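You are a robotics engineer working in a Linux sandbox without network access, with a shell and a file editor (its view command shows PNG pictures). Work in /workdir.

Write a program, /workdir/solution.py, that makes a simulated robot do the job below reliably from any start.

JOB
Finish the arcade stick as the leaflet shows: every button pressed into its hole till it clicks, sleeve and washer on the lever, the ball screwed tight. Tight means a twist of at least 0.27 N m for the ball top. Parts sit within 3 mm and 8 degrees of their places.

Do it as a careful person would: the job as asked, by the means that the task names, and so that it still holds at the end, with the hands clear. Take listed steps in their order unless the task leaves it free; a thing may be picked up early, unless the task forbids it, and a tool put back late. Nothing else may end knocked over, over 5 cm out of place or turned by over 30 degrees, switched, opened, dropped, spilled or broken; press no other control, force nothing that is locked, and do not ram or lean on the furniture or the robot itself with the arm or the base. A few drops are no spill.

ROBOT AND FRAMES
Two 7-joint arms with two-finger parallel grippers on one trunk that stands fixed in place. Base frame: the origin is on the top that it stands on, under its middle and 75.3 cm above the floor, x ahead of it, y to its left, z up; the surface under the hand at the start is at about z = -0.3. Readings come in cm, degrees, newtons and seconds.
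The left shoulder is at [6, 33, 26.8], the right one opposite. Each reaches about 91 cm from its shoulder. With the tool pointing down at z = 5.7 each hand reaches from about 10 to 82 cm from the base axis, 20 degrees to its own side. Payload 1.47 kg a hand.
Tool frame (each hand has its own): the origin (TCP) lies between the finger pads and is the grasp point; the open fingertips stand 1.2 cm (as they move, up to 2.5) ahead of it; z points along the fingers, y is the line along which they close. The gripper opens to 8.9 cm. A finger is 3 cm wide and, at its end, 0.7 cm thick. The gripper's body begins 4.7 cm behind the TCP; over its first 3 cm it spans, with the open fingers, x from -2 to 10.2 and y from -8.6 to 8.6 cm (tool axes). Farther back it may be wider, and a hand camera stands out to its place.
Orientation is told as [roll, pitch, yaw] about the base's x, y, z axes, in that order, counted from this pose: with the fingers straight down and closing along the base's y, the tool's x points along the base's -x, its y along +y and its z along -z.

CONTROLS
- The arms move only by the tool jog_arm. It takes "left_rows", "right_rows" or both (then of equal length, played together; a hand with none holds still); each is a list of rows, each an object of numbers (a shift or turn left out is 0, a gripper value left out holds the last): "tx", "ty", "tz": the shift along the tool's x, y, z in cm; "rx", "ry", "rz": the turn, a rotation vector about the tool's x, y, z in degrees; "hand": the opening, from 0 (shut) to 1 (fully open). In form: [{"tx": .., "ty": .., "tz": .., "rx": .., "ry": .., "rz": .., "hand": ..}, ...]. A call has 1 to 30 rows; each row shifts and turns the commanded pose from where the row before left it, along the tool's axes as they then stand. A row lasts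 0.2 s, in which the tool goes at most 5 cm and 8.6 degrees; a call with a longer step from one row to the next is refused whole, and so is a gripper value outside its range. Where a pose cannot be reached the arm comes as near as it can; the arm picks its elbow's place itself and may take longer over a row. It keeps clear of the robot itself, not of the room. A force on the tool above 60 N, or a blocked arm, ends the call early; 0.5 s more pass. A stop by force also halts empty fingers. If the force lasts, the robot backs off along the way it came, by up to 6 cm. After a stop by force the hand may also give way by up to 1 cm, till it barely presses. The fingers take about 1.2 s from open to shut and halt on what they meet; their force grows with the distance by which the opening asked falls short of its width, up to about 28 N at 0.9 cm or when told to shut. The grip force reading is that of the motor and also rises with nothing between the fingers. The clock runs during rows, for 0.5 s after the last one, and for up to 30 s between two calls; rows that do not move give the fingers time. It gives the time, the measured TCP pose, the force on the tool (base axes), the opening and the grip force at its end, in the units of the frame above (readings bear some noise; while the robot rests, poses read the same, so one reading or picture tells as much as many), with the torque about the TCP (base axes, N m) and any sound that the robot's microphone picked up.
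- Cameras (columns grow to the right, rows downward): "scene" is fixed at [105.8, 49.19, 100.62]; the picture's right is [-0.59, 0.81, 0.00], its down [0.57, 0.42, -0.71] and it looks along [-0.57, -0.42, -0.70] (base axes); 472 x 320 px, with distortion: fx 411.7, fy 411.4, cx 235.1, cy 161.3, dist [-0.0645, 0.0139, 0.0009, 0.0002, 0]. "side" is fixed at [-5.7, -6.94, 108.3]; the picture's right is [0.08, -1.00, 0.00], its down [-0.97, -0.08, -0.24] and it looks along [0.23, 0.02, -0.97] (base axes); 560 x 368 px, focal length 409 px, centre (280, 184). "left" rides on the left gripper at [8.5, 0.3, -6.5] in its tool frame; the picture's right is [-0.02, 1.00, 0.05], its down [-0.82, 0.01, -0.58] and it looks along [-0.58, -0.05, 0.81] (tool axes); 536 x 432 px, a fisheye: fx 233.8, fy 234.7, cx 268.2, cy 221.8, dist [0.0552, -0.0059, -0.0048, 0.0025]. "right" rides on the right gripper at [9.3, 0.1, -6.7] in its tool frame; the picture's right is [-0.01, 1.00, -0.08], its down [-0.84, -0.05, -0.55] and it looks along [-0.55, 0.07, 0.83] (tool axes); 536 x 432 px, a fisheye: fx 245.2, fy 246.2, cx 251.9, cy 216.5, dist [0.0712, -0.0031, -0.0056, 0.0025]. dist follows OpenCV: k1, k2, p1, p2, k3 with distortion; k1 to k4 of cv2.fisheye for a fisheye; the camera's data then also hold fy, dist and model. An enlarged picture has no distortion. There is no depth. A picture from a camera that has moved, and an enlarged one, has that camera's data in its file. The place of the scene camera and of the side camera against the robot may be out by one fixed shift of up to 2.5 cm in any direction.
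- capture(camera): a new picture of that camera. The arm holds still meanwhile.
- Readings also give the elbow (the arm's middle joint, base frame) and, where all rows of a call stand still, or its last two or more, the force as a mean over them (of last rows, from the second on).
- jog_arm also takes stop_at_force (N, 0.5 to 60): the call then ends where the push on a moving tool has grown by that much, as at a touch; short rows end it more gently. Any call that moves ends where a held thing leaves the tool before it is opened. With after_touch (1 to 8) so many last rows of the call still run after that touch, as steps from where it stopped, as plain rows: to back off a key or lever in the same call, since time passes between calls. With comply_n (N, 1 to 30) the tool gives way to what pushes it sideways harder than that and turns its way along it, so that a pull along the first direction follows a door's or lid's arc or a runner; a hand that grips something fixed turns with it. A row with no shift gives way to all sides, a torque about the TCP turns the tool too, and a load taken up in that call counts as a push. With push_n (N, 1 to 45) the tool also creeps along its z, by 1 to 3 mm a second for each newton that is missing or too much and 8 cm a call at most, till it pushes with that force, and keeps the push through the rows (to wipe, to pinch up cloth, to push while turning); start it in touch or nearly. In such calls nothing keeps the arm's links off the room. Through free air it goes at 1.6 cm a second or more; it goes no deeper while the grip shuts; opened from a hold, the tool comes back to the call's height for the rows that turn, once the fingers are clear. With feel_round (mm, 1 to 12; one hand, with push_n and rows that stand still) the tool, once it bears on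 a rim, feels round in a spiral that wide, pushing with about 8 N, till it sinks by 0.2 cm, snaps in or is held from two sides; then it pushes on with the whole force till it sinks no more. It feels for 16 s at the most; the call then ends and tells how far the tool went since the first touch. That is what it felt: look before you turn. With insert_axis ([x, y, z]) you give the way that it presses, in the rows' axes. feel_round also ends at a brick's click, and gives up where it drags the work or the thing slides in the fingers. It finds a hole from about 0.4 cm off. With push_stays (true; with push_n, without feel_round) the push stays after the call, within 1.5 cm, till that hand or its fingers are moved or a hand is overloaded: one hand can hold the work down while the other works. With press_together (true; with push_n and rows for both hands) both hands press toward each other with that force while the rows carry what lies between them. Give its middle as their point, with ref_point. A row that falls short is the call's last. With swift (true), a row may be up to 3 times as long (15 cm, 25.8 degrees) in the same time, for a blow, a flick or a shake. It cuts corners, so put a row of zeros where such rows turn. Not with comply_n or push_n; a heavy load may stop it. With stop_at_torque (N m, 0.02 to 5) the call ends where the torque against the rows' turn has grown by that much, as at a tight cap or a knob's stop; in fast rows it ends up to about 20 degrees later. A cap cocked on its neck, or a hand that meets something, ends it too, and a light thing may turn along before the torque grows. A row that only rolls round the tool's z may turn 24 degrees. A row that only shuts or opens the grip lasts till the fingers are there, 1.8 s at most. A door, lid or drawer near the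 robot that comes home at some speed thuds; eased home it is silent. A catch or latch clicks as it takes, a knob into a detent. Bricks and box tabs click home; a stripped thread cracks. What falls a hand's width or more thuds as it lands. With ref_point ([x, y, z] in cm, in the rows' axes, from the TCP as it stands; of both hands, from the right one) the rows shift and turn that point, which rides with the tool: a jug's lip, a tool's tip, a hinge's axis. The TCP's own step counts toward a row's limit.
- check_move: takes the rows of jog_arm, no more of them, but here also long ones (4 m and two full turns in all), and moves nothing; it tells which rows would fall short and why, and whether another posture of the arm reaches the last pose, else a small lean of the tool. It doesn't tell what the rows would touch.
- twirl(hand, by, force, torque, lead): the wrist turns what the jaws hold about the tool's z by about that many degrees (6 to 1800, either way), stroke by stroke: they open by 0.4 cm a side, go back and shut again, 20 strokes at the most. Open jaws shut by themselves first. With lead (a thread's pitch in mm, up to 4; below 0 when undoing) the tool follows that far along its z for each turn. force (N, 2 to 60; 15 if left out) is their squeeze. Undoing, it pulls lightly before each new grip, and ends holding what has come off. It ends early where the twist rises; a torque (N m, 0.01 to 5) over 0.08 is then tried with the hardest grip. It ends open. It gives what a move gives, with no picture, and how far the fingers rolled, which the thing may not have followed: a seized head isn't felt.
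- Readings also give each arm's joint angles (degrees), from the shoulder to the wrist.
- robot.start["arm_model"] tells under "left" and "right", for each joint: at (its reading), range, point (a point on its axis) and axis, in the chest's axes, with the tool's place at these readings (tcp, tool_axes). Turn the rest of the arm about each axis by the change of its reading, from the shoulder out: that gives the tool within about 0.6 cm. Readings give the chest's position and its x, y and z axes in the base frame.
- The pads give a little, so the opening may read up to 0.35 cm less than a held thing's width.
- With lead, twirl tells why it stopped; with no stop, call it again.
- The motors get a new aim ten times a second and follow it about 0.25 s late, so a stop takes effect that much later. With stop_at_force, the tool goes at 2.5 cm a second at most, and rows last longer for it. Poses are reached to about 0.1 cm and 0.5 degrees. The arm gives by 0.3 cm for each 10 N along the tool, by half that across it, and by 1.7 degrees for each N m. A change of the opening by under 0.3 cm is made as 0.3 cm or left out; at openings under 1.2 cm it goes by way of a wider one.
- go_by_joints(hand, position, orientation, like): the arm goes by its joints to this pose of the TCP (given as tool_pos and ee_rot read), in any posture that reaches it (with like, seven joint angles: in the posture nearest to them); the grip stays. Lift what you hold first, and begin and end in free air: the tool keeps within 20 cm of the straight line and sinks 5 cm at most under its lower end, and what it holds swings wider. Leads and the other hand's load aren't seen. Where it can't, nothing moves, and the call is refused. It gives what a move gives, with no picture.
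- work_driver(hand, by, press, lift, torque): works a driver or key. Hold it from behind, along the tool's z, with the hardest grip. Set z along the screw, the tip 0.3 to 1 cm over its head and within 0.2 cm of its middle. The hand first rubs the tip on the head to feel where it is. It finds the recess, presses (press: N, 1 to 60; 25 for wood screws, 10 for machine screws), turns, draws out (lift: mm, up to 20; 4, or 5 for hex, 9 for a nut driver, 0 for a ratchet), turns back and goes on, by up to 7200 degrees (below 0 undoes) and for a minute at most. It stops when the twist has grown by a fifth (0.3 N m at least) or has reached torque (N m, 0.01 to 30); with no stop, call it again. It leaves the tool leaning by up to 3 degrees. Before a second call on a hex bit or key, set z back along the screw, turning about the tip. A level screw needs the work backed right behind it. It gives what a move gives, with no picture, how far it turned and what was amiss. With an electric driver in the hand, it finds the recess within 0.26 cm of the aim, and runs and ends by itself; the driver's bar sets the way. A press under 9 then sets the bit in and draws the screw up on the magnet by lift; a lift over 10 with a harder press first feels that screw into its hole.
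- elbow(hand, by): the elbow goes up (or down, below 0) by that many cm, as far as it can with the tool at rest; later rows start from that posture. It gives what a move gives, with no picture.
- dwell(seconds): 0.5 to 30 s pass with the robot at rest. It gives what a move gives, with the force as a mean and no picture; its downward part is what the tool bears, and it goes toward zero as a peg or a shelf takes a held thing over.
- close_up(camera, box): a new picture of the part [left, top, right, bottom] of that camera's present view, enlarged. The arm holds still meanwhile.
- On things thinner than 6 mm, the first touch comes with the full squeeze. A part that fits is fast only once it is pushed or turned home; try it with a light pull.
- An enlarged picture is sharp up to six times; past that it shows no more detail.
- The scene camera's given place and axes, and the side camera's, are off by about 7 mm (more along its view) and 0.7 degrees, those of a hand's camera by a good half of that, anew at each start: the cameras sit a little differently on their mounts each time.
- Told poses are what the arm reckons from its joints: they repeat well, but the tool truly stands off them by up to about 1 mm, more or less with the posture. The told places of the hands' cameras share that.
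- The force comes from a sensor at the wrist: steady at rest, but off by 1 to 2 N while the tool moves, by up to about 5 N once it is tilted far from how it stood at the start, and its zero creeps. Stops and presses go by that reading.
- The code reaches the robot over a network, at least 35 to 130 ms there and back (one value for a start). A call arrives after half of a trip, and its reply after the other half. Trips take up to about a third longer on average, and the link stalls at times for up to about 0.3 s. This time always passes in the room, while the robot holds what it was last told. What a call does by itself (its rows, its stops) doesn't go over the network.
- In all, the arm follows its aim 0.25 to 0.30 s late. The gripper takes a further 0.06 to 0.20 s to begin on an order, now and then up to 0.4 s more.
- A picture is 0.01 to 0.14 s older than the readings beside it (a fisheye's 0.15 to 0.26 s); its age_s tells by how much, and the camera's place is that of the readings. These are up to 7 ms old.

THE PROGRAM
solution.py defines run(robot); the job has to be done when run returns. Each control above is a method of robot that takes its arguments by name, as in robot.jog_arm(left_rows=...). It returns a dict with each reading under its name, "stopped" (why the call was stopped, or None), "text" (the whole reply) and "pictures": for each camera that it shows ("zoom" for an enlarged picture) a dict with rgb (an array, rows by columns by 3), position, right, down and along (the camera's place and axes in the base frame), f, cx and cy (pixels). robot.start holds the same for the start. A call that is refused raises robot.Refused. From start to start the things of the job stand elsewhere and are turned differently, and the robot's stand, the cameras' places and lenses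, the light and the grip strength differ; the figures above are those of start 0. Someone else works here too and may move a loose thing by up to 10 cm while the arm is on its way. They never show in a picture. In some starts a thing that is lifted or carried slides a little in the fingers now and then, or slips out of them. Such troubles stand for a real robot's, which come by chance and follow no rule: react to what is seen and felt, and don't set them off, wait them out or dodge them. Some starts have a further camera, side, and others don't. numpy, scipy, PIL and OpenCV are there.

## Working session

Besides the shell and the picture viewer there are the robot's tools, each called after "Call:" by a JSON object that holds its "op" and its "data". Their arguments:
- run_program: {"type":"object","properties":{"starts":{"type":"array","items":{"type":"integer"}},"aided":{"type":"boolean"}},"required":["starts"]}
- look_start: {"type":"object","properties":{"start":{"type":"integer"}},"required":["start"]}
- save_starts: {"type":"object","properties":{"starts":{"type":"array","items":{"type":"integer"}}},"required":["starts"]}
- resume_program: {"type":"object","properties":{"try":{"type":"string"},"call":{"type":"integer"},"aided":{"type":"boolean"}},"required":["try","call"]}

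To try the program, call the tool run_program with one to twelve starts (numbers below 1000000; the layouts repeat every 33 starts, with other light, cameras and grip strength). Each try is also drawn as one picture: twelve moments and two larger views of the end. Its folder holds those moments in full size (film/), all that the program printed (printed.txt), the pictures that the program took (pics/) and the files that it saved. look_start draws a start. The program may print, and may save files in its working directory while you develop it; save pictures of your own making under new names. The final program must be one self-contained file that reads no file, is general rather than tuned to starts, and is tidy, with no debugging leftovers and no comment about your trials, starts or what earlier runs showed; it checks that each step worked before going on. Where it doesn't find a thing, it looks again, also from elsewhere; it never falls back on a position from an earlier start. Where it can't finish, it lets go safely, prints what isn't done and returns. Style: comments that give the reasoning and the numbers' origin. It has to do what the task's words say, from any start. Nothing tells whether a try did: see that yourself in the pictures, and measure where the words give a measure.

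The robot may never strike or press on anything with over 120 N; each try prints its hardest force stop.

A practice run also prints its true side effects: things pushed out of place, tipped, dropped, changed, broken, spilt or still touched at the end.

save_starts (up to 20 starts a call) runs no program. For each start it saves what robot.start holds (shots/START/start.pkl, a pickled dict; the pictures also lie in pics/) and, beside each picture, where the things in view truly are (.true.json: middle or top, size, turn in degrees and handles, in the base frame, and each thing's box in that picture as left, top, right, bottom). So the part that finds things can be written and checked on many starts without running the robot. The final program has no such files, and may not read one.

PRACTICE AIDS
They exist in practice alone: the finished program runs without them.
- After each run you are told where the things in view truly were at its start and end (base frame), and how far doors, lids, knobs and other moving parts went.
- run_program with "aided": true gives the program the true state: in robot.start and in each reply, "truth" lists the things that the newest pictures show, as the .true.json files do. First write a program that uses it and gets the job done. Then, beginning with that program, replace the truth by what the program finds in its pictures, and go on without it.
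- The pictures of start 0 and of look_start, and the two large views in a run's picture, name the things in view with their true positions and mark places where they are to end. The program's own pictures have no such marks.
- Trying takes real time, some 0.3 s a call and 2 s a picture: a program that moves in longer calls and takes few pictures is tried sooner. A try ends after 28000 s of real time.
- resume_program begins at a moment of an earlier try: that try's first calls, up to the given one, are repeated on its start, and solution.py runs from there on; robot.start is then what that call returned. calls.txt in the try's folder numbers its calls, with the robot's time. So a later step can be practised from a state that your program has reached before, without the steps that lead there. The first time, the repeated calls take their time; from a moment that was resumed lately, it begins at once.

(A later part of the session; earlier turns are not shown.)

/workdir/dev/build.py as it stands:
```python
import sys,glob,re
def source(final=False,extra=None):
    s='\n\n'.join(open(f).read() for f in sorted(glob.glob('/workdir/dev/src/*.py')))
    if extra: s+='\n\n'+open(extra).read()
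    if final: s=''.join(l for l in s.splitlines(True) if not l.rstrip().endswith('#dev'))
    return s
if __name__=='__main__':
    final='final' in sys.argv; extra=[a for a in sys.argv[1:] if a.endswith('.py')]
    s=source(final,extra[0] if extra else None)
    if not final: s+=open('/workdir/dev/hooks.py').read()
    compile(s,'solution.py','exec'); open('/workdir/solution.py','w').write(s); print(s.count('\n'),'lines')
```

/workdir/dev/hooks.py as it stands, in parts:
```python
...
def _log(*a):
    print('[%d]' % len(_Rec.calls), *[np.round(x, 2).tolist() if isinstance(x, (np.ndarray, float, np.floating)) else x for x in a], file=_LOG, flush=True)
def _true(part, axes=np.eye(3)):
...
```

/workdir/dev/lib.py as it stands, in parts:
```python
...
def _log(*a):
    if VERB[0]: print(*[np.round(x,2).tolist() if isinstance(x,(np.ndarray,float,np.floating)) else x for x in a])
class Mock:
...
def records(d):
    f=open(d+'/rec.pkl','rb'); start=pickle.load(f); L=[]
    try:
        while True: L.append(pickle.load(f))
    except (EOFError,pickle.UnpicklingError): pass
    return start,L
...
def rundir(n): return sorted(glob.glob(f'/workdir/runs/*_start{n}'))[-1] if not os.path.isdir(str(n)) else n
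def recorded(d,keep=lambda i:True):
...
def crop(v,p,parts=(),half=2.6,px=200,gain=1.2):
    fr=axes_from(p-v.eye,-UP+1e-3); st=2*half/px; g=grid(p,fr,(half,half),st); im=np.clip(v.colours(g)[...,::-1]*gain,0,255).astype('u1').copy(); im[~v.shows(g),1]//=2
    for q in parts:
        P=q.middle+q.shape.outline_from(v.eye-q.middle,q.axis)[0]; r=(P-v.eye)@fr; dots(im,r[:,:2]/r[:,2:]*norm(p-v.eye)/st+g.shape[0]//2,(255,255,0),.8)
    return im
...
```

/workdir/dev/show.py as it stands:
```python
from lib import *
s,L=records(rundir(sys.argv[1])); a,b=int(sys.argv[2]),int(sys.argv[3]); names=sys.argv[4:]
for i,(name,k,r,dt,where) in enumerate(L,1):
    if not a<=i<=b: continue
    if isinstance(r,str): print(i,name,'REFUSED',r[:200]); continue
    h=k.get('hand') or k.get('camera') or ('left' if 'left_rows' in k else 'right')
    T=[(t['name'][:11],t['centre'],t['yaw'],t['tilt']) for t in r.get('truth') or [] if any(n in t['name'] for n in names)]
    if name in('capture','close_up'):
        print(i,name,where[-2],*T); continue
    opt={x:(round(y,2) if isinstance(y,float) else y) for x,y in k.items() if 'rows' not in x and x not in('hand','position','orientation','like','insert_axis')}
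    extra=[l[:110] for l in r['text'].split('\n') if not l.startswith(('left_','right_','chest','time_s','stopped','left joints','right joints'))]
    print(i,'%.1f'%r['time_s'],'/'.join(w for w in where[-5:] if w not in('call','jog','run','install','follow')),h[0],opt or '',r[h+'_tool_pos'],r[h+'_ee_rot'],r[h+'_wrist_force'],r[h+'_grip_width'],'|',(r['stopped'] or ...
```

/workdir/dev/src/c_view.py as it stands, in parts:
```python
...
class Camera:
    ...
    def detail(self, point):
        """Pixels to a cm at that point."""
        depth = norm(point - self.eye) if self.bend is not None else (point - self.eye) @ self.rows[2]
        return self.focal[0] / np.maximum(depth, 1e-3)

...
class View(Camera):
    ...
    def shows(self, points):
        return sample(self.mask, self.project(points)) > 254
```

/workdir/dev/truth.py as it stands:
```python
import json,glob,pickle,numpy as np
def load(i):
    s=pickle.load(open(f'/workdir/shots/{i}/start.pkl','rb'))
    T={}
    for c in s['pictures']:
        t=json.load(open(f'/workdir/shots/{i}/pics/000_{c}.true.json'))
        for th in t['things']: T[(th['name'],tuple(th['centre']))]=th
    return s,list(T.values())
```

```bash
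cd /workdir/dev; export OMP_NUM_THREADS=1; python3 show.py 77 323 333 arcade case stick | cut -c1-260; python3 show.py 77 350 357 arcade case stick| cut -c1-260; python3 - <<'E'
from lib import *
s,L=records(rundir(77))
for i in (330,331,354,355): print(L[i-1][1].keys(), len(L[i-1][1].get('right_rows',[])), L[i-1][2]['text'][:900]); print()
E
```

```text
323 380.8 set_opening r  [52.83, 3.79, 7.26] [-0.1, -0.2, -70.1] [-0.1, -0.2, -0.2] 3.55 |  ('arcade stic', [52.2, 5.1, 3.9], 83.0, 0)
324 382.5 rise/glide r  [52.82, 3.83, 12.28] [-0.1, -0.2, -70.1] [0.1, 0.0, -0.4] 3.55 |  ('arcade stic', [52.2, 5.1, 3.9], 83.0, 0)
325 close_up check_seated ('arcade stic', [52.2, 5.1, 3.9], 83.0, 0)
326 384.1 press/hover/set_opening r  [52.82, 3.84, 12.26] [-0.1, -0.2, -70.1] [0.4, -0.1, -0.3] 0.0 |  ('arcade stic', [52.2, 5.1, 3.9], 83.0, 0)
327 385.1 press/hover/travel/swing r  [52.84, 3.8, 13.24] [-0.1, -0.1, -70.1] [0.2, 0.3, -0.1] 0.0 |  ('arcade stic', [52.2, 5.1, 3.9], 83.0, 0)
328 386.3 hover/travel r  [52.84, 3.73, 13.08] [0.1, 0.0, -69.8] [0.1, -0.1, -0.2] 0.0 |  ('arcade stic', [52.2, 5.1, 3.9], 83.0, 0)
329 387.9 press/glide r  [52.83, 3.77, 8.46] [0.1, 0.0, -69.8] [-0.1, -0.2, 0.0] 0.0 |  ('arcade stic', [52.2, 5.1, 3.9], 83.0, 0)
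330 391.8 press/feel r {'stop_at_force': 30} [52.95, 3.8, 7.85] [0.0, 0.0, -69.8] [-1.0, -1.2, 1.6] 0.0 | the force on the tool changed by as much ('arcade stic', [52.2, 5.1, 3.9], 83.0, 0)
331 396.4 press/feel r {'stop_at_force': 45} [53.14, 3.96, 7.73] [0.7, 0.1, -69.8] [-1.3, -1.2, 2.1] 0.0 | the force on the tool changed by as much heard: snap ('arcade stic', [52.5, 5.3, 3.9], 83.0, 0)
332 398.1 rise/glide r  [53.16, 3.91, 12.64] [0.8, 0.1, -69.8] [0.1, 0.0, -0.4] 0.0 |  ('arcade stic', [52.5, 5.3, 3.9], 83.0, 0)
333 399.8 pick_up/hover/set_opening r  [53.16, 3.91, 12.62] [0.7, 0.1, -69.8] [0.1, 0.2, 0.0] 4.24 |  ('arcade stic', [52.5, 5.3, 3.9], 83.0, 0)
350 close_up check_seated ('arcade stic', [52.5, 5.3, 3.9], 83.0, 0)
351 424.1 press/hover/set_opening r  [52.14, 7.47, 12.28] [-0.2, 0.6, 100.2] [0.0, -0.1, -0.1] 0.0 |  ('arcade stic', [52.5, 5.3, 3.9], 83.0, 0)
352 425.2 hover/travel r  [52.11, 7.46, 13.16] [0.2, -0.2, 99.9] [0.3, -0.2, -0.2] 0.0 |  ('arcade stic', [52.5, 5.3, 3.9], 83.0, 0)
353 426.8 press/glide r  [52.11, 7.41, 8.44] [-0.1, 0.2, 99.9] [0.0, 0.1, 0.3] 0.0 |  ('arcade stic', [52.5, 5.3, 3.9], 83.0, 0)
354 430.7 press/feel r {'stop_at_force': 30} [52.16, 7.46, 7.86] [-0.1, 0.2, 99.9] [-0.7, -0.7, 1.6] 0.0 | the force on the tool changed by as much ('arcade stic', [52.5, 5.3, 3.9], 83.0, 0)
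355 435.3 press/feel r {'stop_at_force': 45} [52.48, 7.68, 7.85] [-0.7, -0.3, 99.9] [-1.2, -1.3, 3.1] 0.0 | the force on the tool changed by as much ('arcade stic', [52.8, 5.5, 3.9], 82.0, 0)
356 437.1 rise/glide r  [52.52, 7.69, 12.77] [-0.7, -0.3, 99.9] [0.2, -0.1, -0.2] 0.0 |  ('arcade stic', [52.8, 5.5, 3.9], 82.0, 0)
357 438.7 pick_up/hover/set_opening r  [52.52, 7.69, 12.75] [-0.7, -0.3, 99.9] [0.2, -0.2, -0.4] 4.24 |  ('arcade stic', [52.8, 5.5, 3.9], 82.0, 0)
dict_keys(['right_rows', 'stop_at_force']) 29 time_s: 391.8
left_tool_pos: [11.73, 55.57, 65.94]
left_ee_rot: [7.3, 13.7, -114.5]
left_wrist_force: [0.1, 0.5, 0.2]
left_torque: [-0.07, 0.01, -0.04]
left_grip_width: 0.0
left_gripper_force: 22.5
left_joint angles: [-42.9, -20.4, -21.2, 55.4, -0.6, 129.8, 0.5]
left_elbow: [0.59, 30.51, 55.99]
right_tool_pos: [52.95, 3.8, 7.85]
right_ee_rot: [0.0, 0.0, -69.8]
right_wrist_force: [-1.0, -1.2, 1.6]
right_torque: [0.0, 0.03, 0.01]
right_grip_width: 0.0
right_gripper_force: 22.5
right_joint angles: [36.3, 33.8, 2.1, 95.6, -1.6, 50.6, -71.1]
right_elbow: [22.51, -20.61, 48.22]
right joints allow a turn about the tool's z of: [280.0, -130.0]
chest position: [-0.01, 0.0, 26.8]
chest axes: [[1.0, 0.0, 0.0], [0.0, 1.0, 0.0], [0.0, 0.0, 1.0]]
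stopped in row 17 (right hand): the force on the tool changed by as much as was asked; the commanded pose now lies on the row's line, as far along as the too

dict_keys(['right_rows', 'stop_at_force']) 25 time_s: 396.4
left_tool_pos: [11.73, 55.57, 65.93]
left_ee_rot: [7.3, 13.7, -114.5]
left_wrist_force: [0.1, 0.2, 0.0]
left_torque: [-0.01, 0.01, -0.03]
left_grip_width: 0.0
left_gripper_force: 22.6
left_joint angles: [-42.9, -20.4, -21.2, 55.4, -0.6, 129.8, 0.5]
left_elbow: [0.59, 30.51, 55.99]
right_tool_pos: [53.14, 3.96, 7.73]
right_ee_rot: [0.7, 0.1, -69.8]
right_wrist_force: [-1.3, -1.2, 2.1]
right_torque: [-0.01, 0.0, 0.0]
right_grip_width: 0.0
right_gripper_force: 22.4
right_joint angles: [36.1, 33.9, 2.5, 95.8, -2.0, 49.7, -70.8]
right_elbow: [22.59, -20.6, 48.21]
right joints allow a turn about the tool's z of: [280.0, -130.0]
chest position: [-0.01, 0.0, 26.8]
chest axes: [[1.0, 0.0, 0.0], [0.0, 1.0, 0.0], [0.0, 0.0, 1.0]]
heard: snap
stopped in row 20 (right hand): the force on the tool changed by as much as was asked; the commanded pose now lies on the row's line, as far alon

dict_keys(['right_rows', 'stop_at_force']) 29 time_s: 430.7
left_tool_pos: [11.73, 55.57, 65.93]
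left_ee_rot: [7.3, 13.7, -114.5]
left_wrist_force: [0.1, 0.1, 0.2]
left_torque: [0.01, 0.01, -0.03]
left_grip_width: 0.0
left_gripper_force: 22.4
left_joint angles: [-42.9, -20.4, -21.2, 55.4, -0.6, 129.8, 0.5]
left_elbow: [0.59, 30.51, 55.99]
right_tool_pos: [52.16, 7.46, 7.86]
right_ee_rot: [-0.1, 0.2, 99.9]
right_wrist_force: [-0.7, -0.7, 1.6]
right_torque: [0.0, 0.01, 0.01]
right_grip_width: 0.0
right_gripper_force: 22.1
right_joint angles: [49.3, 37.4, -10.1, 90.1, 7.4, 53.2, 116.9]
right_elbow: [21.0, -17.01, 46.9]
right joints allow a turn about the tool's z of: [80.0, -320.0]
chest position: [-0.01, 0.0, 26.8]
chest axes: [[1.0, 0.0, 0.0], [0.0, 1.0, 0.0], [0.0, 0.0, 1.0]]
stopped in row 17 (right hand): the force on the tool changed by as much as was asked; the commanded pose now lies on the row's line, as far along as the tool 

dict_keys(['right_rows', 'stop_at_force']) 25 time_s: 435.3
left_tool_pos: [11.73, 55.57, 65.93]
left_ee_rot: [7.3, 13.7, -114.5]
left_wrist_force: [0.1, 0.4, 0.1]
left_torque: [-0.05, 0.01, -0.04]
left_grip_width: 0.0
left_gripper_force: 22.9
left_joint angles: [-42.9, -20.4, -21.2, 55.4, -0.6, 129.8, 0.5]
left_elbow: [0.59, 30.51, 55.99]
right_tool_pos: [52.48, 7.68, 7.85]
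right_ee_rot: [-0.7, -0.3, 99.9]
right_wrist_force: [-1.2, -1.3, 3.1]
right_torque: [-0.05, 0.09, 0.0]
right_grip_width: 0.0
right_gripper_force: 21.4
right_joint angles: [49.2, 37.6, -10.1, 89.9, 7.6, 52.4, 116.8]
right_elbow: [21.11, -16.9, 46.78]
right joints allow a turn about the tool's z of: [80.0, -320.0]
chest position: [-0.01, 0.0, 26.8]
chest axes: [[1.0, 0.0, 0.0001], [0.0, 1.0, 0.0], [-0.0001, 0.0, 1.0]]
stopped in row 20 (right hand): the force on the tool changed by as much as was asked; the commanded pose now lies on the row's line, as far along a
```

```bash
cd /workdir/dev; cut -c1-210 ../runs/014_start90/log.txt | grep -v "^\[[0-9]*\] \(   not\|plan\|hover\|gripped\|lowered 0 \|seated\|press\|DONE\|hold\|PICK .* button\|case 0\)" | head -120
```

```text
[13] leaflet 5273 3443 [24.27, 0.67, 13.22] [16.72, 15.31] [0.85, 0.14, 0.5]
[13] sweep left 38.5 [-120.0, 120.0] 5.59 -22.0
[13] sweep right 25.7 [-120.0, 120.0] 6.97 -38.0
[18] case search 0.7 [45.25, 9.29, 4.82] 96
[80]   < go_by_joints 66.6  ['the left upper arm leant on something, up to 6 N']
[146] calibrated 19 0.79 [45.37, 9.61, 4.26] 0.98 [0.15, -0.28, 0.61, 0.35, 0.0, 0.24] [0.37, 0.41, 0.69, -0.03, 0.03, -0.11]
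[146] mat 0.5 [48.67, 9.01, -0.04] 100.0
[146] leaflet 7080 5104 [24.44, 3.96, 12.43] [22.48, 15.48] [0.86, 0.09, 0.5]
[146] sweep left -61.3 [-120.0, -78.0] -2.03 -44.0
[146] sweep right 40.0 [-120.0, 120.0] 5.3 -42.0
[146] found 0 small button [52.14, 25.76, 1.21] 0.0 0.81 [0.8700000047683716, 0.47999998927116394, 0.10000000149011612]
[146] found 0 large button [43.76, 30.57, 1.21] 0.0 0.8 [0.7400000095367432, 0.6600000262260437, 0.12999999523162842]
[146] found 0 large button [50.65, 35.77, 1.21] 0.0 0.8 [0.9399999976158142, 0.28999999165534973, 0.18000000715255737]
[146] found 0 large button [50.36, 45.19, 0.28] 0.0 0.8 [0.9399999976158142, 0.28999999165534973, 0.20000000298023224]
[146] found 0 small button [57.46, -21.0, 1.21] 0.0 0.78 [0.8799999952316284, 0.4699999988079071, 0.07999999821186066]
[146] found 0 large button [66.32, -6.67, 1.21] 0.0 0.76 [0.7400000095367432, 0.6600000262260437, 0.09000000357627869]
[146] found 0 washer [34.58, 29.42, 1.24] 0.0 0.72 [0.5899999737739563, 0.6000000238418579, 0.550000011920929]
[146] found 0 large button [66.76, 18.79, 0.28] 0.0 0.72 [0.2800000011920929, 0.8299999833106995, 0.47999998927116394]
[146] found 0 small button [62.95, 9.74, 1.21] 0.0 0.71 [0.5899999737739563, 0.5799999833106995, 0.5699999928474426]
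[146] found 0 large button [50.87, -11.3, 1.21] 0.0 0.71 [0.25999999046325684, 0.8100000023841858, 0.5199999809265137]
[146] found 0 large button [61.75, -0.44, 1.21] 0.0 0.67 [0.25, 0.3700000047683716, 0.8999999761581421]
[146] found 0 small button [46.35, -22.55, 1.21] 0.0 0.65 [0.5600000023841858, 0.5699999928474426, 0.6100000143051147]
[146] found 0 large button [34.35, -23.92, 0.28] 0.0 0.61 [0.20999999344348907, 0.3400000035762787, 0.9100000262260437]
[146] thread 0.41 [-0.37, -0.18, 0.91]
[146] found 0 ball [20.89, 33.49, 0.59] 156.74 0.54 [0.9700000286102295, 0.23999999463558197, 0.07999999821186066]
[146] found 1 sleeve [33.59, -1.06, -0.3] 86.14 0.54 [0.5799999833106995, 0.5699999928474426, 0.5899999737739563]
[157] touched [0.13]
[157] recalibrated 0.13 0.76 [45.36, 9.56, 4.39] 98.38 [0.17, -0.36, 0.31, 0.53, 0.03, 0.24] [0.46, 0.46, 0.62, -0.05, 0.1, -0.06]
[174] lowered 0.15 0.69 [-0.03, 0.07, 0.11] [-2.5, 0.1, 0.5]
[216] SLID ERR [0.07, -0.01, -0.16] tilt 2/0
[258] REPLAN
[270] PUT [44.32, -18.16, 1.41] 0.0 5.04
[273] down [0.02, 0.01, 0.1] [1.3, -1.9, 1.5]
[289] SLID ERR [0.3, -0.09, -0.11] tilt 1/0
[289] PUT [52.26, 28.93, 1.41] 0.0 5.57
[292] down [-0.02, 0.05, 0.07] [1.2, 0.7, 0.7]
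[355] PUT [43.05, 29.34, 1.42] 0.0 0.84
[358] down [0.09, -0.01, 0.12] [0.8, 0.2, 0.2]
[442] SLID ERR [0.13, -0.1, -0.04] tilt 0/0
[529] NO PLAN sleeve [33.59, -1.06, -0.17] 86.14
[534] case search 0.67 [47.59, 13.01, 4.55] 93
[664] found 0 washer [34.6, 29.53, 1.44] 0.0 0.75 [0.5899999737739563, 0.6000000238418579, 0.550000011920929]
[664] thread 0.37 [-0.39, -0.13, 0.91]
[664] found 0 ball [20.81, 33.46, 0.73] 156.21 0.61 [0.9700000286102295, 0.23999999463558197, 0.09000000357627869]
[664] found 2 sleeve [33.59, 34.93, 1.4] 32.77 0.52 [0.6399999856948853, 0.6000000238418579, 0.47999998927116394]
[664] PICK sleeve right [33.59, 34.93, 1.4] 32.77 lam 15.0 cost 1.91
[668] TROUBLE sleeve it is no longer where it was seen
[713] case search 0.67 [47.7, 12.94, 4.45] 93
[843] found 0 washer [34.6, 29.48, 1.31] 0.0 0.72 [0.5799999833106995, 0.5899999737739563, 0.5600000023841858]
[843] thread 0.31 [-0.41, -0.2, 0.89]
[843] found 0 ball [20.83, 33.46, 0.73] 154.59 0.63 [0.9599999785423279, 0.25, 0.09000000357627869]
[843] TROUBLE sleeve it is not in sight
[848] case search 0.66 [47.63, 12.87, 4.43] 93
[977] found 0 washer [34.61, 29.49, 1.36] 0.0 0.72 [0.5899999737739563, 0.5899999737739563, 0.5600000023841858]
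[977] thread 0.34 [-0.37, -0.18, 0.91]
[977] found 0 ball [20.84, 33.45, 0.73] 156.44 0.62 [0.9700000286102295, 0.23999999463558197, 0.09000000357627869]
[977] TROUBLE sleeve it is not in sight
[982] case search 0.67 [47.67, 13.07, 4.46] 93
[1112] found 0 washer [34.57, 29.5, 1.31] 0.0 0.73 [0.5899999737739563, 0.5899999737739563, 0.5600000023841858]
[1112] thread 0.38 [-0.33, -0.13, 0.93]
[1112] found 0 ball [20.8, 33.46, 0.73] 156.43 0.6 [0.9599999785423279, 0.25, 0.10000000149011612]
[1112] TROUBLE sleeve it is not in sight
[1117] case search 0.66 [47.6, 12.83, 4.44] 93
[1247] found 0 washer [34.58, 29.49, 1.3] 0.0 0.73 [0.5899999737739563, 0.5899999737739563, 0.5600000023841858]
[1247] thread 0.36 [-0.37, -0.18, 0.91]
[1247] found 0 ball [20.81, 33.45, 0.73] 156.66 0.61 [0.9700000286102295, 0.23999999463558197, 0.09000000357627869]
[1247] found 2 sleeve [33.57, 34.92, 1.4] 33.63 0.51 [0.6499999761581421, 0.6000000238418579, 0.4699999988079071]
[1247] PICK sleeve right [33.57, 34.92, 1.4] 33.63 lam 15.0 cost 2.03
[1250] TROUBLE sleeve it is no longer where it was seen
[1293] PICK washer right [34.58, 29.49, 1.3] 0.0 lam 0.0 cost 0.0
[1313] PICK ball left [20.81, 33.45, 0.73] 156.66 lam 120.0 cost 8.61
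[1318] thread 0.06 [0.8, -0.45, 0.41]
[1318] REPLAN
[1318] PICK ball left [21.03, 33.64, 0.73] 156.66 lam 127.5 cost 9.82
[1321] thread 0.06 [0.78, 0.05, 0.63]
[1328] PUT [40.56, 31.95, 1.86] 57.0 17.7
[1331] down [-0.06, 0.03, 0.27] [4.3, 1.2, 0.1]
[1334] thread 0.0 [0.41, 0.0, 0.91]
[1334] PICK ball right [40.95, 31.94, 1.86] 56.9 lam 30.0 cost 5.3
[1340] thread 0.0 [-0.68, -0.38, 0.63]
[1343] thread 0.0 [-0.39, -0.67, 0.63]
[1346] thread 0.01 [0.48, -0.25, 0.84]
[1372] PUT [40.56, 31.95, 1.74] 0.0 4.48
[1375] down [0.1, 0.01, 0.04] [2.0, -0.5, 0.5]
[1378] thread 0.0 [0.16, 0.0, 0.99]
[1378] PICK ball right [40.23, 31.48, 1.74] 0.0 lam 7.5 cost 1.44
[1381] thread 0.01 [-0.5, -0.87, 0.0]
[1407] PUT [40.56, 31.95, 1.74] 0.0 2.0
[1410] down [0.03, 0.03, 0.03] [0.7, -0.3, -0.2]
[1413] thread 0.0 [0.38, 0.15, 0.91]
[1413] PICK ball right [40.59, 31.91, 1.74] 0.0 lam 7.5 cost 1.91
[1415] thread 0.01 [-0.41, -0.91, 0.0]
[1441] PUT [40.56, 31.95, 1.74] 0.0 1.9
[1444] down [0.08, 0.01, -0.03] [0.7, -0.4, 0.9]
[1447] thread 0.0 [0.39, 0.1, 0.91]
[1447] PICK ball right [40.64, 31.94, 1.74] 0.0 lam 7.5 cost 1.96
[1449] thread 0.0 [0.39, 0.1, 0.91]
[1475] PUT [40.56, 31.95, 1.74] 0.0 2.0
[1478] down [0.01, 0.01, 0.0] [0.6, -0.1, 1.7]
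[1481] thread 0.03 [-0.45, -0.89, -0.05]
[1481] TROUBLE ball it does not go in
[1481] PICK ball right [40.54, 31.93, 1.74] 0.0 lam 7.5 cost 1.91
[1483] thread 0.0 [-0.41, -0.91, 0.05]
[1489] PUT [44.44, -13.06, 1.74] 0.0 0.68
[1492] down [0.07, 0.06, 0.02] [0.4, -0.4, 0.6]
[1495] thread 0.03 [-0.01, -0.36, 0.93]
[1495] PICK ball right [44.51, -13.01, 1.74] 0.0 lam 0.0 cost 0.95
[1498] thread 0.0 [-0.46, -0.2, 0.87]
[1501] Traceback (most recent call last):
  File "solution.py", line 1994, in run
    try: _run(_Rec(robot))
         ~~~~^^^^^^^^^^^^^
  File "solution.py", line 1953, in run
    Job(robot).run()
    ~~~~~~~~~~~~~~^^
  File "solution.py", line 1946, in run
    self.install(seat)
    ~~~~~~~~~~~~^^^^^^
  File "solution.py", line 1904, in install
    self.pick_up(part, pick)
```

View /workdir/runs/014_start90/film.png

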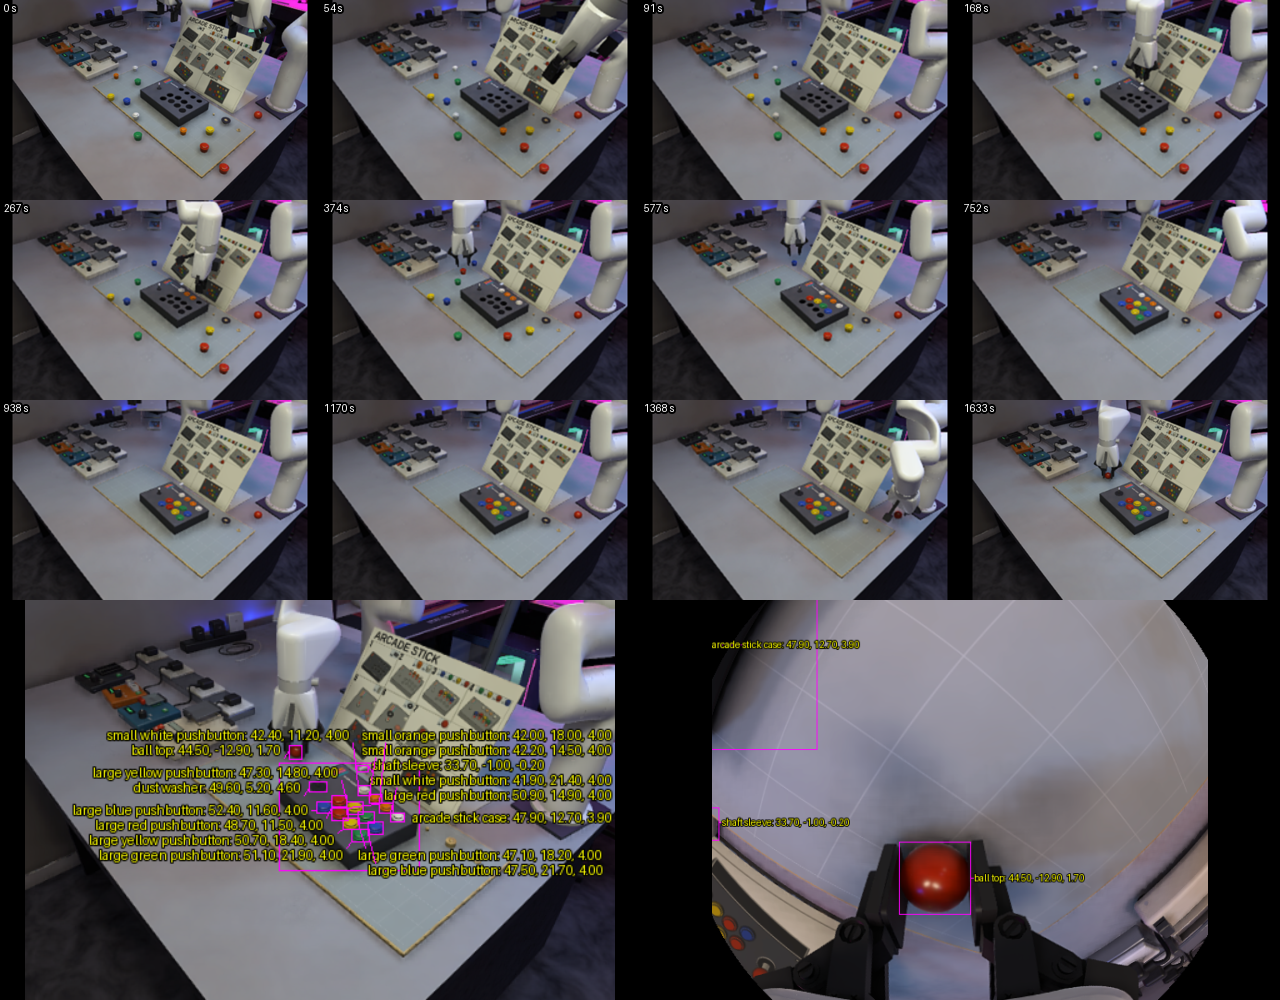

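```bash
cd /workdir/dev; export OMP_NUM_THREADS=1; cat > t3.py <<'E'
from lib import *
s,L=records(rundir(90))
last=None
for i,(name,k,r,dt,where) in enumerate(L,1):
    if isinstance(r,str): continue
    T=[(t['name'],t['tilt'],t['yaw']) for t in r.get('truth') or [] if 'ball' in t['name']]
    if T and (last is None or abs(T[0][1]-last)>6): print(i,where[-3:],T,[t['centre'] for t in r['truth'] if 'ball' in t['name']]); last=T[0][1]
print([t for t in L[100][2]['truth'] if 'sleeve' in t['name'] or 'ball' in t['name']])
del L
st,A,V=recorded(90,lambda i:i<146 or i in(1318,1321,1334,1340))
ims=[]
for p in (np.array([33.6,-1.0,-0.3]),np.array([20.9,33.5,0.7])):
    vs=sorted([v for v in V if v.call<1330 and v.shows(p[None])[0]],key=lambda v:-v.detail(p))[:6]
    ims+=[crop(v,p,half=6 if p[0]>30 else 2.6,px=220) for v in vs]
    print([v.call for v in vs])
ims=[cv2.resize(i,(220,220)) for i in ims]
while len(ims)%6: ims.append(ims[0]*0)
cv2.imwrite('m.png',np.vstack([np.hstack(ims[i:i+6]) for i in range(0,len(ims),6)]))
E
python3 t3.py
```

```text
1 ['__init__', '__init__', '__init__'] [('ball top', 153, 147.0)] [[21.0, 33.5, 0.8]]
1326 ['travel', 'swing', 'call'] [('ball top', 52, -39.0)] [[40.6, 31.9, 6.6]]
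1332 ['set_opening', 'jog', 'call'] [('ball top', 60, -47.0)] [[41.3, 31.9, 1.8]]
1351 ['follow', 'jog', 'call'] [('ball top', 32, -172.0)] [[44.3, -13.1, 6.6]]
1376 ['set_opening', 'jog', 'call'] [('ball top', 54, -18.0)] [[40.3, 31.5, 1.8]]
[{'name': 'shaft sleeve', 'centre': [33.6, -1.0, -0.2], 'size': [1.2, 1.2, 2.2], 'yaw': -80.0, 'tilt': 90, 'foot_top_z': [-1.0, 0.5]}, {'name': 'ball top', 'centre': [21.0, 33.5, 0.8], 'size': [3.3, 3.3, 3.1], 'yaw': 147.0, 'tilt': 153, 'foot_top_z': [-1.7, 3.2]}]
[93, 119, 25, 39, 131, 42]
[1318, 1321, 54, 41, 91, 40]
```

View /workdir/dev/m.png

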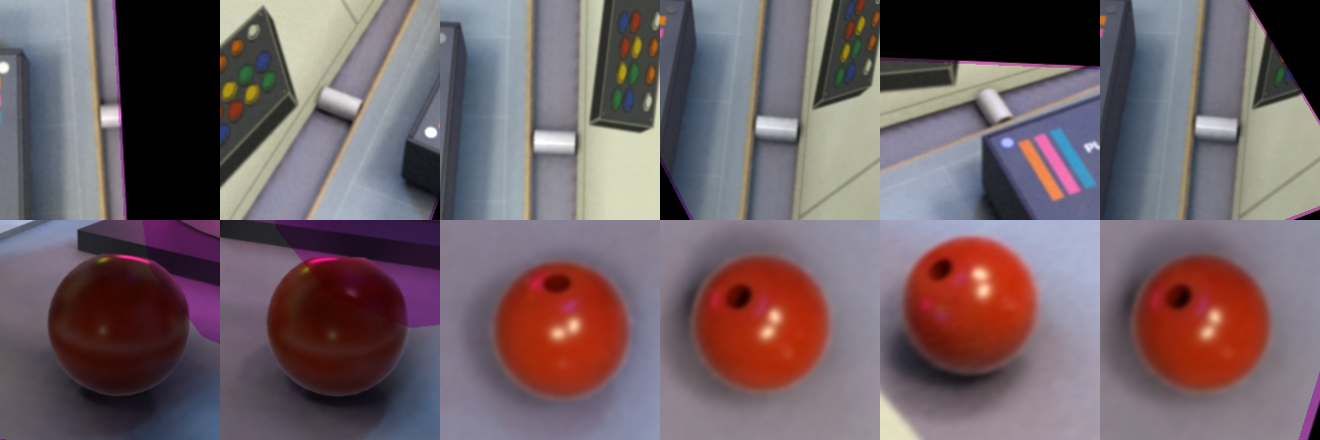

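```bash
cd /workdir/dev; sed -i 's/np.round(x, 2).tolist() if/np.round(np.float64(x), 2).tolist() if/' hooks.py; sed -i 's/np.round(x,2).tolist() if/np.round(np.float64(x),2).tolist() if/' lib.py; sed -E 's/([0-9]\.[0-9][0-9])[0-9]+/\1/g' ../runs/014_start71/log.txt | cut -c1-170 | grep -v "^\[[0-9]*\] \(plan\|gripped\|lowered 0 \|seated\|press\|case 0\|found 0 large\|down\|   not\)" | awk -F'[][]' '$2<215 || $2>1440' | head -90; grep "^\[14[0-9]\]    not" ../runs/014_start71/log.txt | head -12
```

```text
[13] leaflet 5000 3342 [32.6, 7.99, 13.74] [17.76, 15.92] [0.84, 0.22, 0.51]
[13] sweep left 85.3 [-120.0, 120.0] 3.63 -52.0
[13] sweep right 29.4 [-120.0, 120.0] 17.84 -46.0
[18] case search 0.68 [60.6, 14.09, 4.82] 99
[152] calibrated 19 0.93 [60.23, 14.82, 5.29] 0.97 [0.55, 0.24, 0.03, -0.03, -0.17, 0.21] [0.08, 0.12, 0.64, -0.33, 0.39, 0.19]
[152] mat 0.5 [61.73, 14.82, 1.05] 104.0
[152] leaflet 6547 4414 [31.75, 11.69, 12.58] [21.71, 14.37] [0.84, 0.21, 0.5]
[152] sweep left -61.7 [-120.0, 120.0] 0.21 -80.0
[152] sweep right 37.7 [-120.0, 120.0] 18.56 -46.0
[152] found 0 small button [55.47, 43.17, 2.29] 0.0 0.83 [0.89, 0.40, 0.15]
[152] found 0 small button [81.16, -16.88, 1.37] 0.0 0.83 [0.89, 0.40, 0.12]
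[152] thread 0.0 [-0.14, 0.76, 0.63]
[152] found 0 ball [35.87, 45.66, 1.67] 0.0 0.75 [0.94, 0.18, 0.25]
[152] found 0 washer [46.43, 33.91, 2.27] 0.0 0.74 [0.60, 0.57, 0.54]
[152] found 0 small button [57.75, 29.49, 2.29] 0.0 0.73 [0.60, 0.56, 0.56]
[152] found 0 sleeve [49.71, 32.75, 2.14] 0.0 0.7 [0.58, 0.56, 0.56]
[152] found 1 large button [50.64, -14.98, 1.58] 83.69 0.79 [0.76, 0.62, 0.11]
[152] found 2 small button [64.33, 14.22, 6.3] 153.19 0.55 [0.50, 0.55, 0.66]
[172] touched [-0.19, -0.19]
[172] recalibrated -0.19 0.85 [60.24, 14.82, 5.1] 96.87 [0.49, 0.15, 0.24, -0.0, -0.24, 0.2] [0.09, 0.07, 0.88, -0.32, 0.4, 0.18]
[172] NO PLAN small button 1 [64.33, 14.22, 6.11] 153.19
[172] PICK small button left [57.75, 29.49, 2.1] 0.0 lam 0.0 cost 0.0
[176] hover 0.29 [1.41, -0.23, -0.0] hue 3 ERR [-3.75, -8.24, -0.0] tilt 4/0
[176] TROUBLE small button 1 it is no longer where it was seen
[185] found 0 small button [62.88, 37.46, 2.1] 0.0 0.84 [0.57, 0.57, 0.56]
[185] PICK small button left [55.47, 43.17, 2.1] 0.0 lam 0.0 cost 0.61
[188] hover 0.95 [-0.0, -0.07, 0.02] hue 5 ERR [-0.04, -0.09, 0.02] tilt 1/0
[194] hold 0.96 [0.02, -0.03, -0.01] slid 0.97 [0.03, -0.0, -0.03] 0.31 ERR [-0.08, -0.01, -0.08] tilt 0/0
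[201] lowered 0.15 0.68 [0.0, -0.01, 0.01] [-0.2, 0.3, 0.0]
[210] DONE small button 2 238.4
[210] PICK small button right [81.16, -16.88, 1.18] 0.0 lam 15.0 cost 8.08
[1442] hold 0.97 [0.05, -0.03, -0.0] slid 0.96 [0.01, 0.01, -0.01] 0.93 ERR [0.13, 0.08, 0.08] tilt 0/2
[1444] hold 0.97 [-0.02, 0.02, 0.01] slid 0.97 [-0.01, 0.01, 0.01] 0.68 ERR [0.12, 0.08, 0.06] tilt 0/1
[1446] hold 0.96 [0.02, 0.02, 0.0] slid 0.97 [0.0, 0.01, -0.01] 0.71 ERR [0.15, 0.04, 0.01] tilt 0/2
[1448] hold 0.96 [0.0, -0.03, 0.0] slid 0.97 [0.0, 0.01, -0.0] 0.98 ERR [0.2, 0.04, 0.04] tilt 0/1
[1450] hold 0.92 [-0.0, 0.03, -0.0] slid 0.92 [0.02, 0.01, -0.03] 0.81 ERR [0.1, 0.09, 0.03] tilt 0/1
[1452] hold 0.91 [-0.02, -0.01, 0.01] slid 0.9 [-0.01, 0.01, 0.01] 0.91 ERR [0.16, 0.11, 0.02] tilt 0/2
[1454] hold 0.91 [-0.02, 0.03, -0.0] slid 0.91 [0.0, 0.01, -0.01] 0.63 ERR [0.11, 0.1, -0.01] tilt 0/1
[1456] hold 0.9 [0.02, -0.03, 0.0] slid 0.9 [-0.02, 0.01, 0.02] 1.04 ERR [0.14, 0.03, -0.01] tilt 0/2
[1458] hold 0.91 [-0.03, -0.0, -0.01] slid 0.91 [0.02, 0.01, -0.02] 0.8 ERR [0.07, 0.08, -0.02] tilt 0/2
[1460] hold 0.95 [0.06, 0.02, 0.0] slid 0.95 [-0.02, 0.01, 0.03] 1.43 ERR [0.19, 0.05, 0.05] tilt 0/2
[1462] hold 0.94 [-0.02, 0.0, 0.0] slid 0.95 [-0.01, 0.01, 0.03] 1.42 ERR [0.19, 0.04, 0.04] tilt 0/2
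[1464] hold 0.95 [0.01, -0.01, 0.01] slid 0.95 [-0.02, 0.01, 0.03] 1.15 ERR [0.26, 0.04, 0.09] tilt 0/1
[1466] hold 0.94 [0.0, 0.0, -0.0] slid 0.94 [-0.01, 0.01, 0.03] 1.51 ERR [0.15, 0.05, 0.06] tilt 0/2
[1468] hold 0.91 [-0.03, -0.02, -0.01] slid 0.94 [0.02, 0.01, -0.01] 0.95 ERR [0.16, -0.0, 0.04] tilt 0/1
[1470] hold 0.9 [0.03, -0.01, -0.0] slid 0.56 [0.65, -0.03, -0.7] 12.47 ERR [0.05, -0.05, 0.02] tilt 84/83
[1470] PUT [60.5, -9.19, 2.3] 84.0 4.62
[1476] hover 0.93 [0.06, -0.02, -0.04] hue 1 ERR [0.12, 0.08, -0.04] tilt 84/84
[1476] PICK large button right [60.52, -9.22, 2.3] 84.0 lam 67.5 cost 1.75
[1478] hover 0.9 [0.02, -0.02, -0.05] hue 2 ERR [0.14, 0.06, -0.04] tilt 84/84
[1484] hold 0.92 [0.04, -0.01, 0.03] slid 0.94 [-0.12, 0.02, 0.11] 0.15 ERR [0.22, 0.05, 0.01] tilt 0/0
[1486] hold 0.92 [-0.01, 0.05, 0.03] slid 0.94 [-0.11, 0.0, 0.09] 0.11 ERR [0.27, 0.11, 0.04] tilt 0/0
[1488] hold 0.93 [-0.04, -0.01, 0.02] slid 0.93 [-0.06, 0.0, 0.05] 0.22 ERR [0.2, 0.07, 0.01] tilt 0/0
[1490] hold 0.92 [0.01, -0.03, 0.02] slid 0.94 [-0.06, 0.0, 0.05] 0.11 ERR [0.22, 0.1, 0.08] tilt 0/0
[1492] hold 0.93 [0.02, 0.0, 0.02] slid 0.93 [-0.07, 0.0, 0.06] 0.13 ERR [0.22, 0.07, 0.04] tilt 1/1
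[1494] hold 0.93 [-0.01, 0.01, 0.02] slid 0.93 [-0.05, 0.0, 0.04] 0.13 ERR [0.16, 0.07, 0.06] tilt 0/0
[1496] hold 0.94 [-0.03, -0.0, 0.01] slid 0.94 [-0.02, 0.0, 0.02] 0.09 ERR [0.18, 0.13, 0.05] tilt 0/0
[1498] hold 0.94 [-0.04, 0.02, 0.0] slid 0.94 [-0.0, -0.0, 0.0] 0.09 ERR [0.18, 0.15, 0.11] tilt 0/0
[1500] hold 0.92 [0.01, 0.01, 0.0] slid 0.93 [0.0, -0.0, -0.0] 0.02 ERR [0.16, 0.11, 0.09] tilt 0/0
[1501] Traceback (most recent call last):
  File "solution.py", line 1994, in run
    try: _run(_Rec(robot))
         ~~~~^^^^^^^^^^^^^
  File "solution.py", line 1953, in run
    Job(robot).run()
    ~~~~~~~~~~~~~~^^
  File "solution.py", line 1946, in run
    self.install(seat)
    ~~~~~~~~~~~~^^^^^^
  File "solution.py", line 1909, in install
    self.put_down(arm, [goal] if goal is not seat else [])
    ~~~~~~~~~~~~~^^^^^^^^^^^^^^^^^^^^^^^^^^^^^^^^^^^^^^^^^
  File "solution.py", line 1830, in put_down
    aim = next(filter(None, (self.bring(arm, rest) for rest in itertools.chain(planned, *rests))), None)
  File "solution.py", line 1830, in <genexpr>
    aim = next(filter(None, (self.bring(arm, rest) for rest in itertools.chain(planned, *rests))), None)
                             ~~~~~~~~~~^^^^^^^^^^^
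  File "solution.py", line 1821, in bring
    self.hover(aim)
    ~~~~~~~~~~^^^^^
  File "solution.py", line 1687, in hover
    self.room.travel(aim.arm, aim.joints)
    ~~~~~~~~~~~~~~~~^^^^^^^^^^^^^^^^^^^^^
  File "solution.py", line 1201, in travel
    arm.follow(poses or [arm.forward(goal)])
    ~~~~~~~~~~^^^^^^^^^^^^^^^^^^^^^^^^^^^^^^
  File "solution.py", line 303, in follow
    self.jog(self.rows_through(poses, pace) + REST)
    ~~~~~~~~^^^^^^^^^^^^^^^^^^^^^^^^^^^^^^^^^^^^^^^
  File "solution.py", line 279, in jog
```

```bash
cd /workdir/dev; cat t_parts.py t_plan.py t_mock.py; cat truth.py; du -sh ../runs; df -h /workdir | tail -1
```

```text
from lib import *
def bench(n):
    s,A,V=recorded(n); V=[v for v in V if 'survey' in v.where or 'picture' in v.where]; b=Bench.__new__(Bench); b.arms=A; b.room=Room(A); b.case=Case(); F=[v for v in V if v.bend is not None]
    k=0
    while not b.case.search(F[k:k+1],F[k].eye,(50,50)): k+=1
    F=F[k+1:]; Z=[v for v in V if v.bend is None]; b.understand(list(zip(F[::2],F[1::2])),Z); return s,b,F,Z
if __name__=='__main__':
  import lib
  for n in sys.argv[1:]:
    lines=[]; lib._log=lambda *a: lines.append(a); t=time.time(); s,b,F,Z=bench(n); T=[t for t in (s.get('truth') or load(int(n)%33)[1]) if kind(t)!='case']
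    print(n,'time',round(time.time()-t),[(a[0],round(float(a[2] if a[0]=='calibrated' else a[1]),2)) for a in lines if a[0] in('calibrated','mat','plan','thread')],len(b.parts),'clutter',b.room.clutter.n); o=[]
    for t in T:
        q=min(b.parts,key=lambda q:norm(q.middle-t['centre'])); e=norm(q.middle-t['centre']); o.append('%s%.2f'%(kind(t)[:2],q.score))
        if e>.3 or kind(t) not in q.shape.name or abs(q.tilt-t['tilt'])>4: print('   OFF',t['name'],t['centre'],t['tilt'],q.shape.name,q.middle,round(q.tilt))
    print('  ',*o); print('   not:',[(a[1],a[2][:6],a[3].round().astype(int).tolist(),round(float(a[5]),2)) for a in sorted([a for a in lines if a[0]=='   not'],key=lambda a:-a[5])[:4]])
from t_parts import *
import lib
def cached(n):
    f=f'/tmp/bench{n}.pkl'
    if not os.path.exists(f):
        VERB[0]=False; s,b,F,Z=bench(n); VERB[0]=True
        pickle.dump(dict(case=(b.case.middle,b.case.axes,b.case.scale),mat=b.mat.__dict__,leaf=b.leaflet.__dict__,col=b.colours,table=b.room.table,cl=b.room.clutter.data,parts=[(p.shape.name,p.middle,p.axis,p.colour) for p in b.parts]),open(f,'wb'))
    d=pickle.load(open(f,'rb')); m=Mock(int(n)%33); b=Bench(m); b.case.middle,b.case.axes,b.case.scale=d['case']; b.mat=Mat.__new__(Mat); b.mat.__dict__=d['mat']; b.leaflet=Leaflet.__new__(Leaflet); b.leaflet.__dict__=d['leaf']
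    b.colours=d['col']; b.room.table=d['table']; b.room.clutter=cKDTree(d['cl']); b.shapes=kit_shapes(b.case.scale); b.room.things=[b.mat,b.case,b.leaflet]
    for nm,mi,ax,c in d['parts']:
        p=Part(b.shapes[nm],mi,ax if angle(ax,UP)>7 else UP); p.colour=c; b.room.things.append(p)
    return b
if __name__=='__main__':
  for n in sys.argv[1:]:
    b=cached(n); P=Planner(b); print('start',n)
    seats=[Seat(str(i),b.case,b.shapes['small button' if i<4 else 'large button'],HOLES[i],b.colours[i]) for i in range(12)]+[Seat(k,b.case,b.shapes[k],LEVER) for k in('sleeve','washer','ball')]
    for s in seats:
        c=[p for p in b.parts if p.shape is s.shape]; p=max(c,key=lambda p:0 if s.colour is None else p.colour@s.colour); t=time.time(); r=P.plan(p,s,p)
        if r is None: print('  ',s.name,'NONE',p.middle,round(p.tilt),'%.1fs'%(time.time()-t))
        else:
            a,g=r; e=P.nearest(P.places(a.arm,a.hold,g,p))
            if g is not s or a.cost+e.cost>5 or time.time()-t>3 or a.hold.tilt<179: print('  ',s.name,p.middle.round(),round(p.tilt),a.arm.name,'lam',round(180-a.hold.tilt),(a.hold.middle+p.shape.waist*a.hold.axis),'cost %.1f %.1f'%(a.cost,e.cost),'lean',round(angle(a.axes[:,2],-UP)),'->','seat' if g is s else (g.middle.round(),round(g.tilt)),'%.1fs'%(time.time()-t))
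        b.room.things.remove(p); b.case.filled.append(s)
from lib import *
import lib
class Stop(Exception): pass
def sp(*a): raise Stop
lib.standing_points=sp
for i in range(33):
    m=Mock(i); b=Bench(m); log=[]
    for a in b.arms:
        m.A[a.name].sweep=np.array([-170,170]); q=a.joints; p,R=a.position,a.axes; p[2]=max(p[2],40); j,s=a.inverse(p,R); a.readings.update(m.put(a.name,j if s>0 else q)); log.append(round(float(s)))
    b.look=lambda arm,*a: log.append((arm.name[0],Camera(arm).eye.round().tolist(),arm.joints.round().tolist()))
    for a in b.arms: a.glide=lambda *a,**k:None; a.follow=lambda *a,**k:None
    try: b.glance()
    except Stop: pass
    except Trouble as e: log.append(e)
    print(i,*log[:3],[a.position.round().tolist() for a in b.arms if norm(a.joints-a.parked)<1],''.join(m.n))
import json,glob,pickle,numpy as np
def load(i):
    s=pickle.load(open(f'/workdir/shots/{i}/start.pkl','rb'))
    T={}
    for c in s['pictures']:
        t=json.load(open(f'/workdir/shots/{i}/pics/000_{c}.true.json'))
        for th in t['things']: T[(th['name'],tuple(th['centre']))]=th
    return s,list(T.values())
2.6G	../runs
/dev/vda        252G  4.1G   78G   5% /
```

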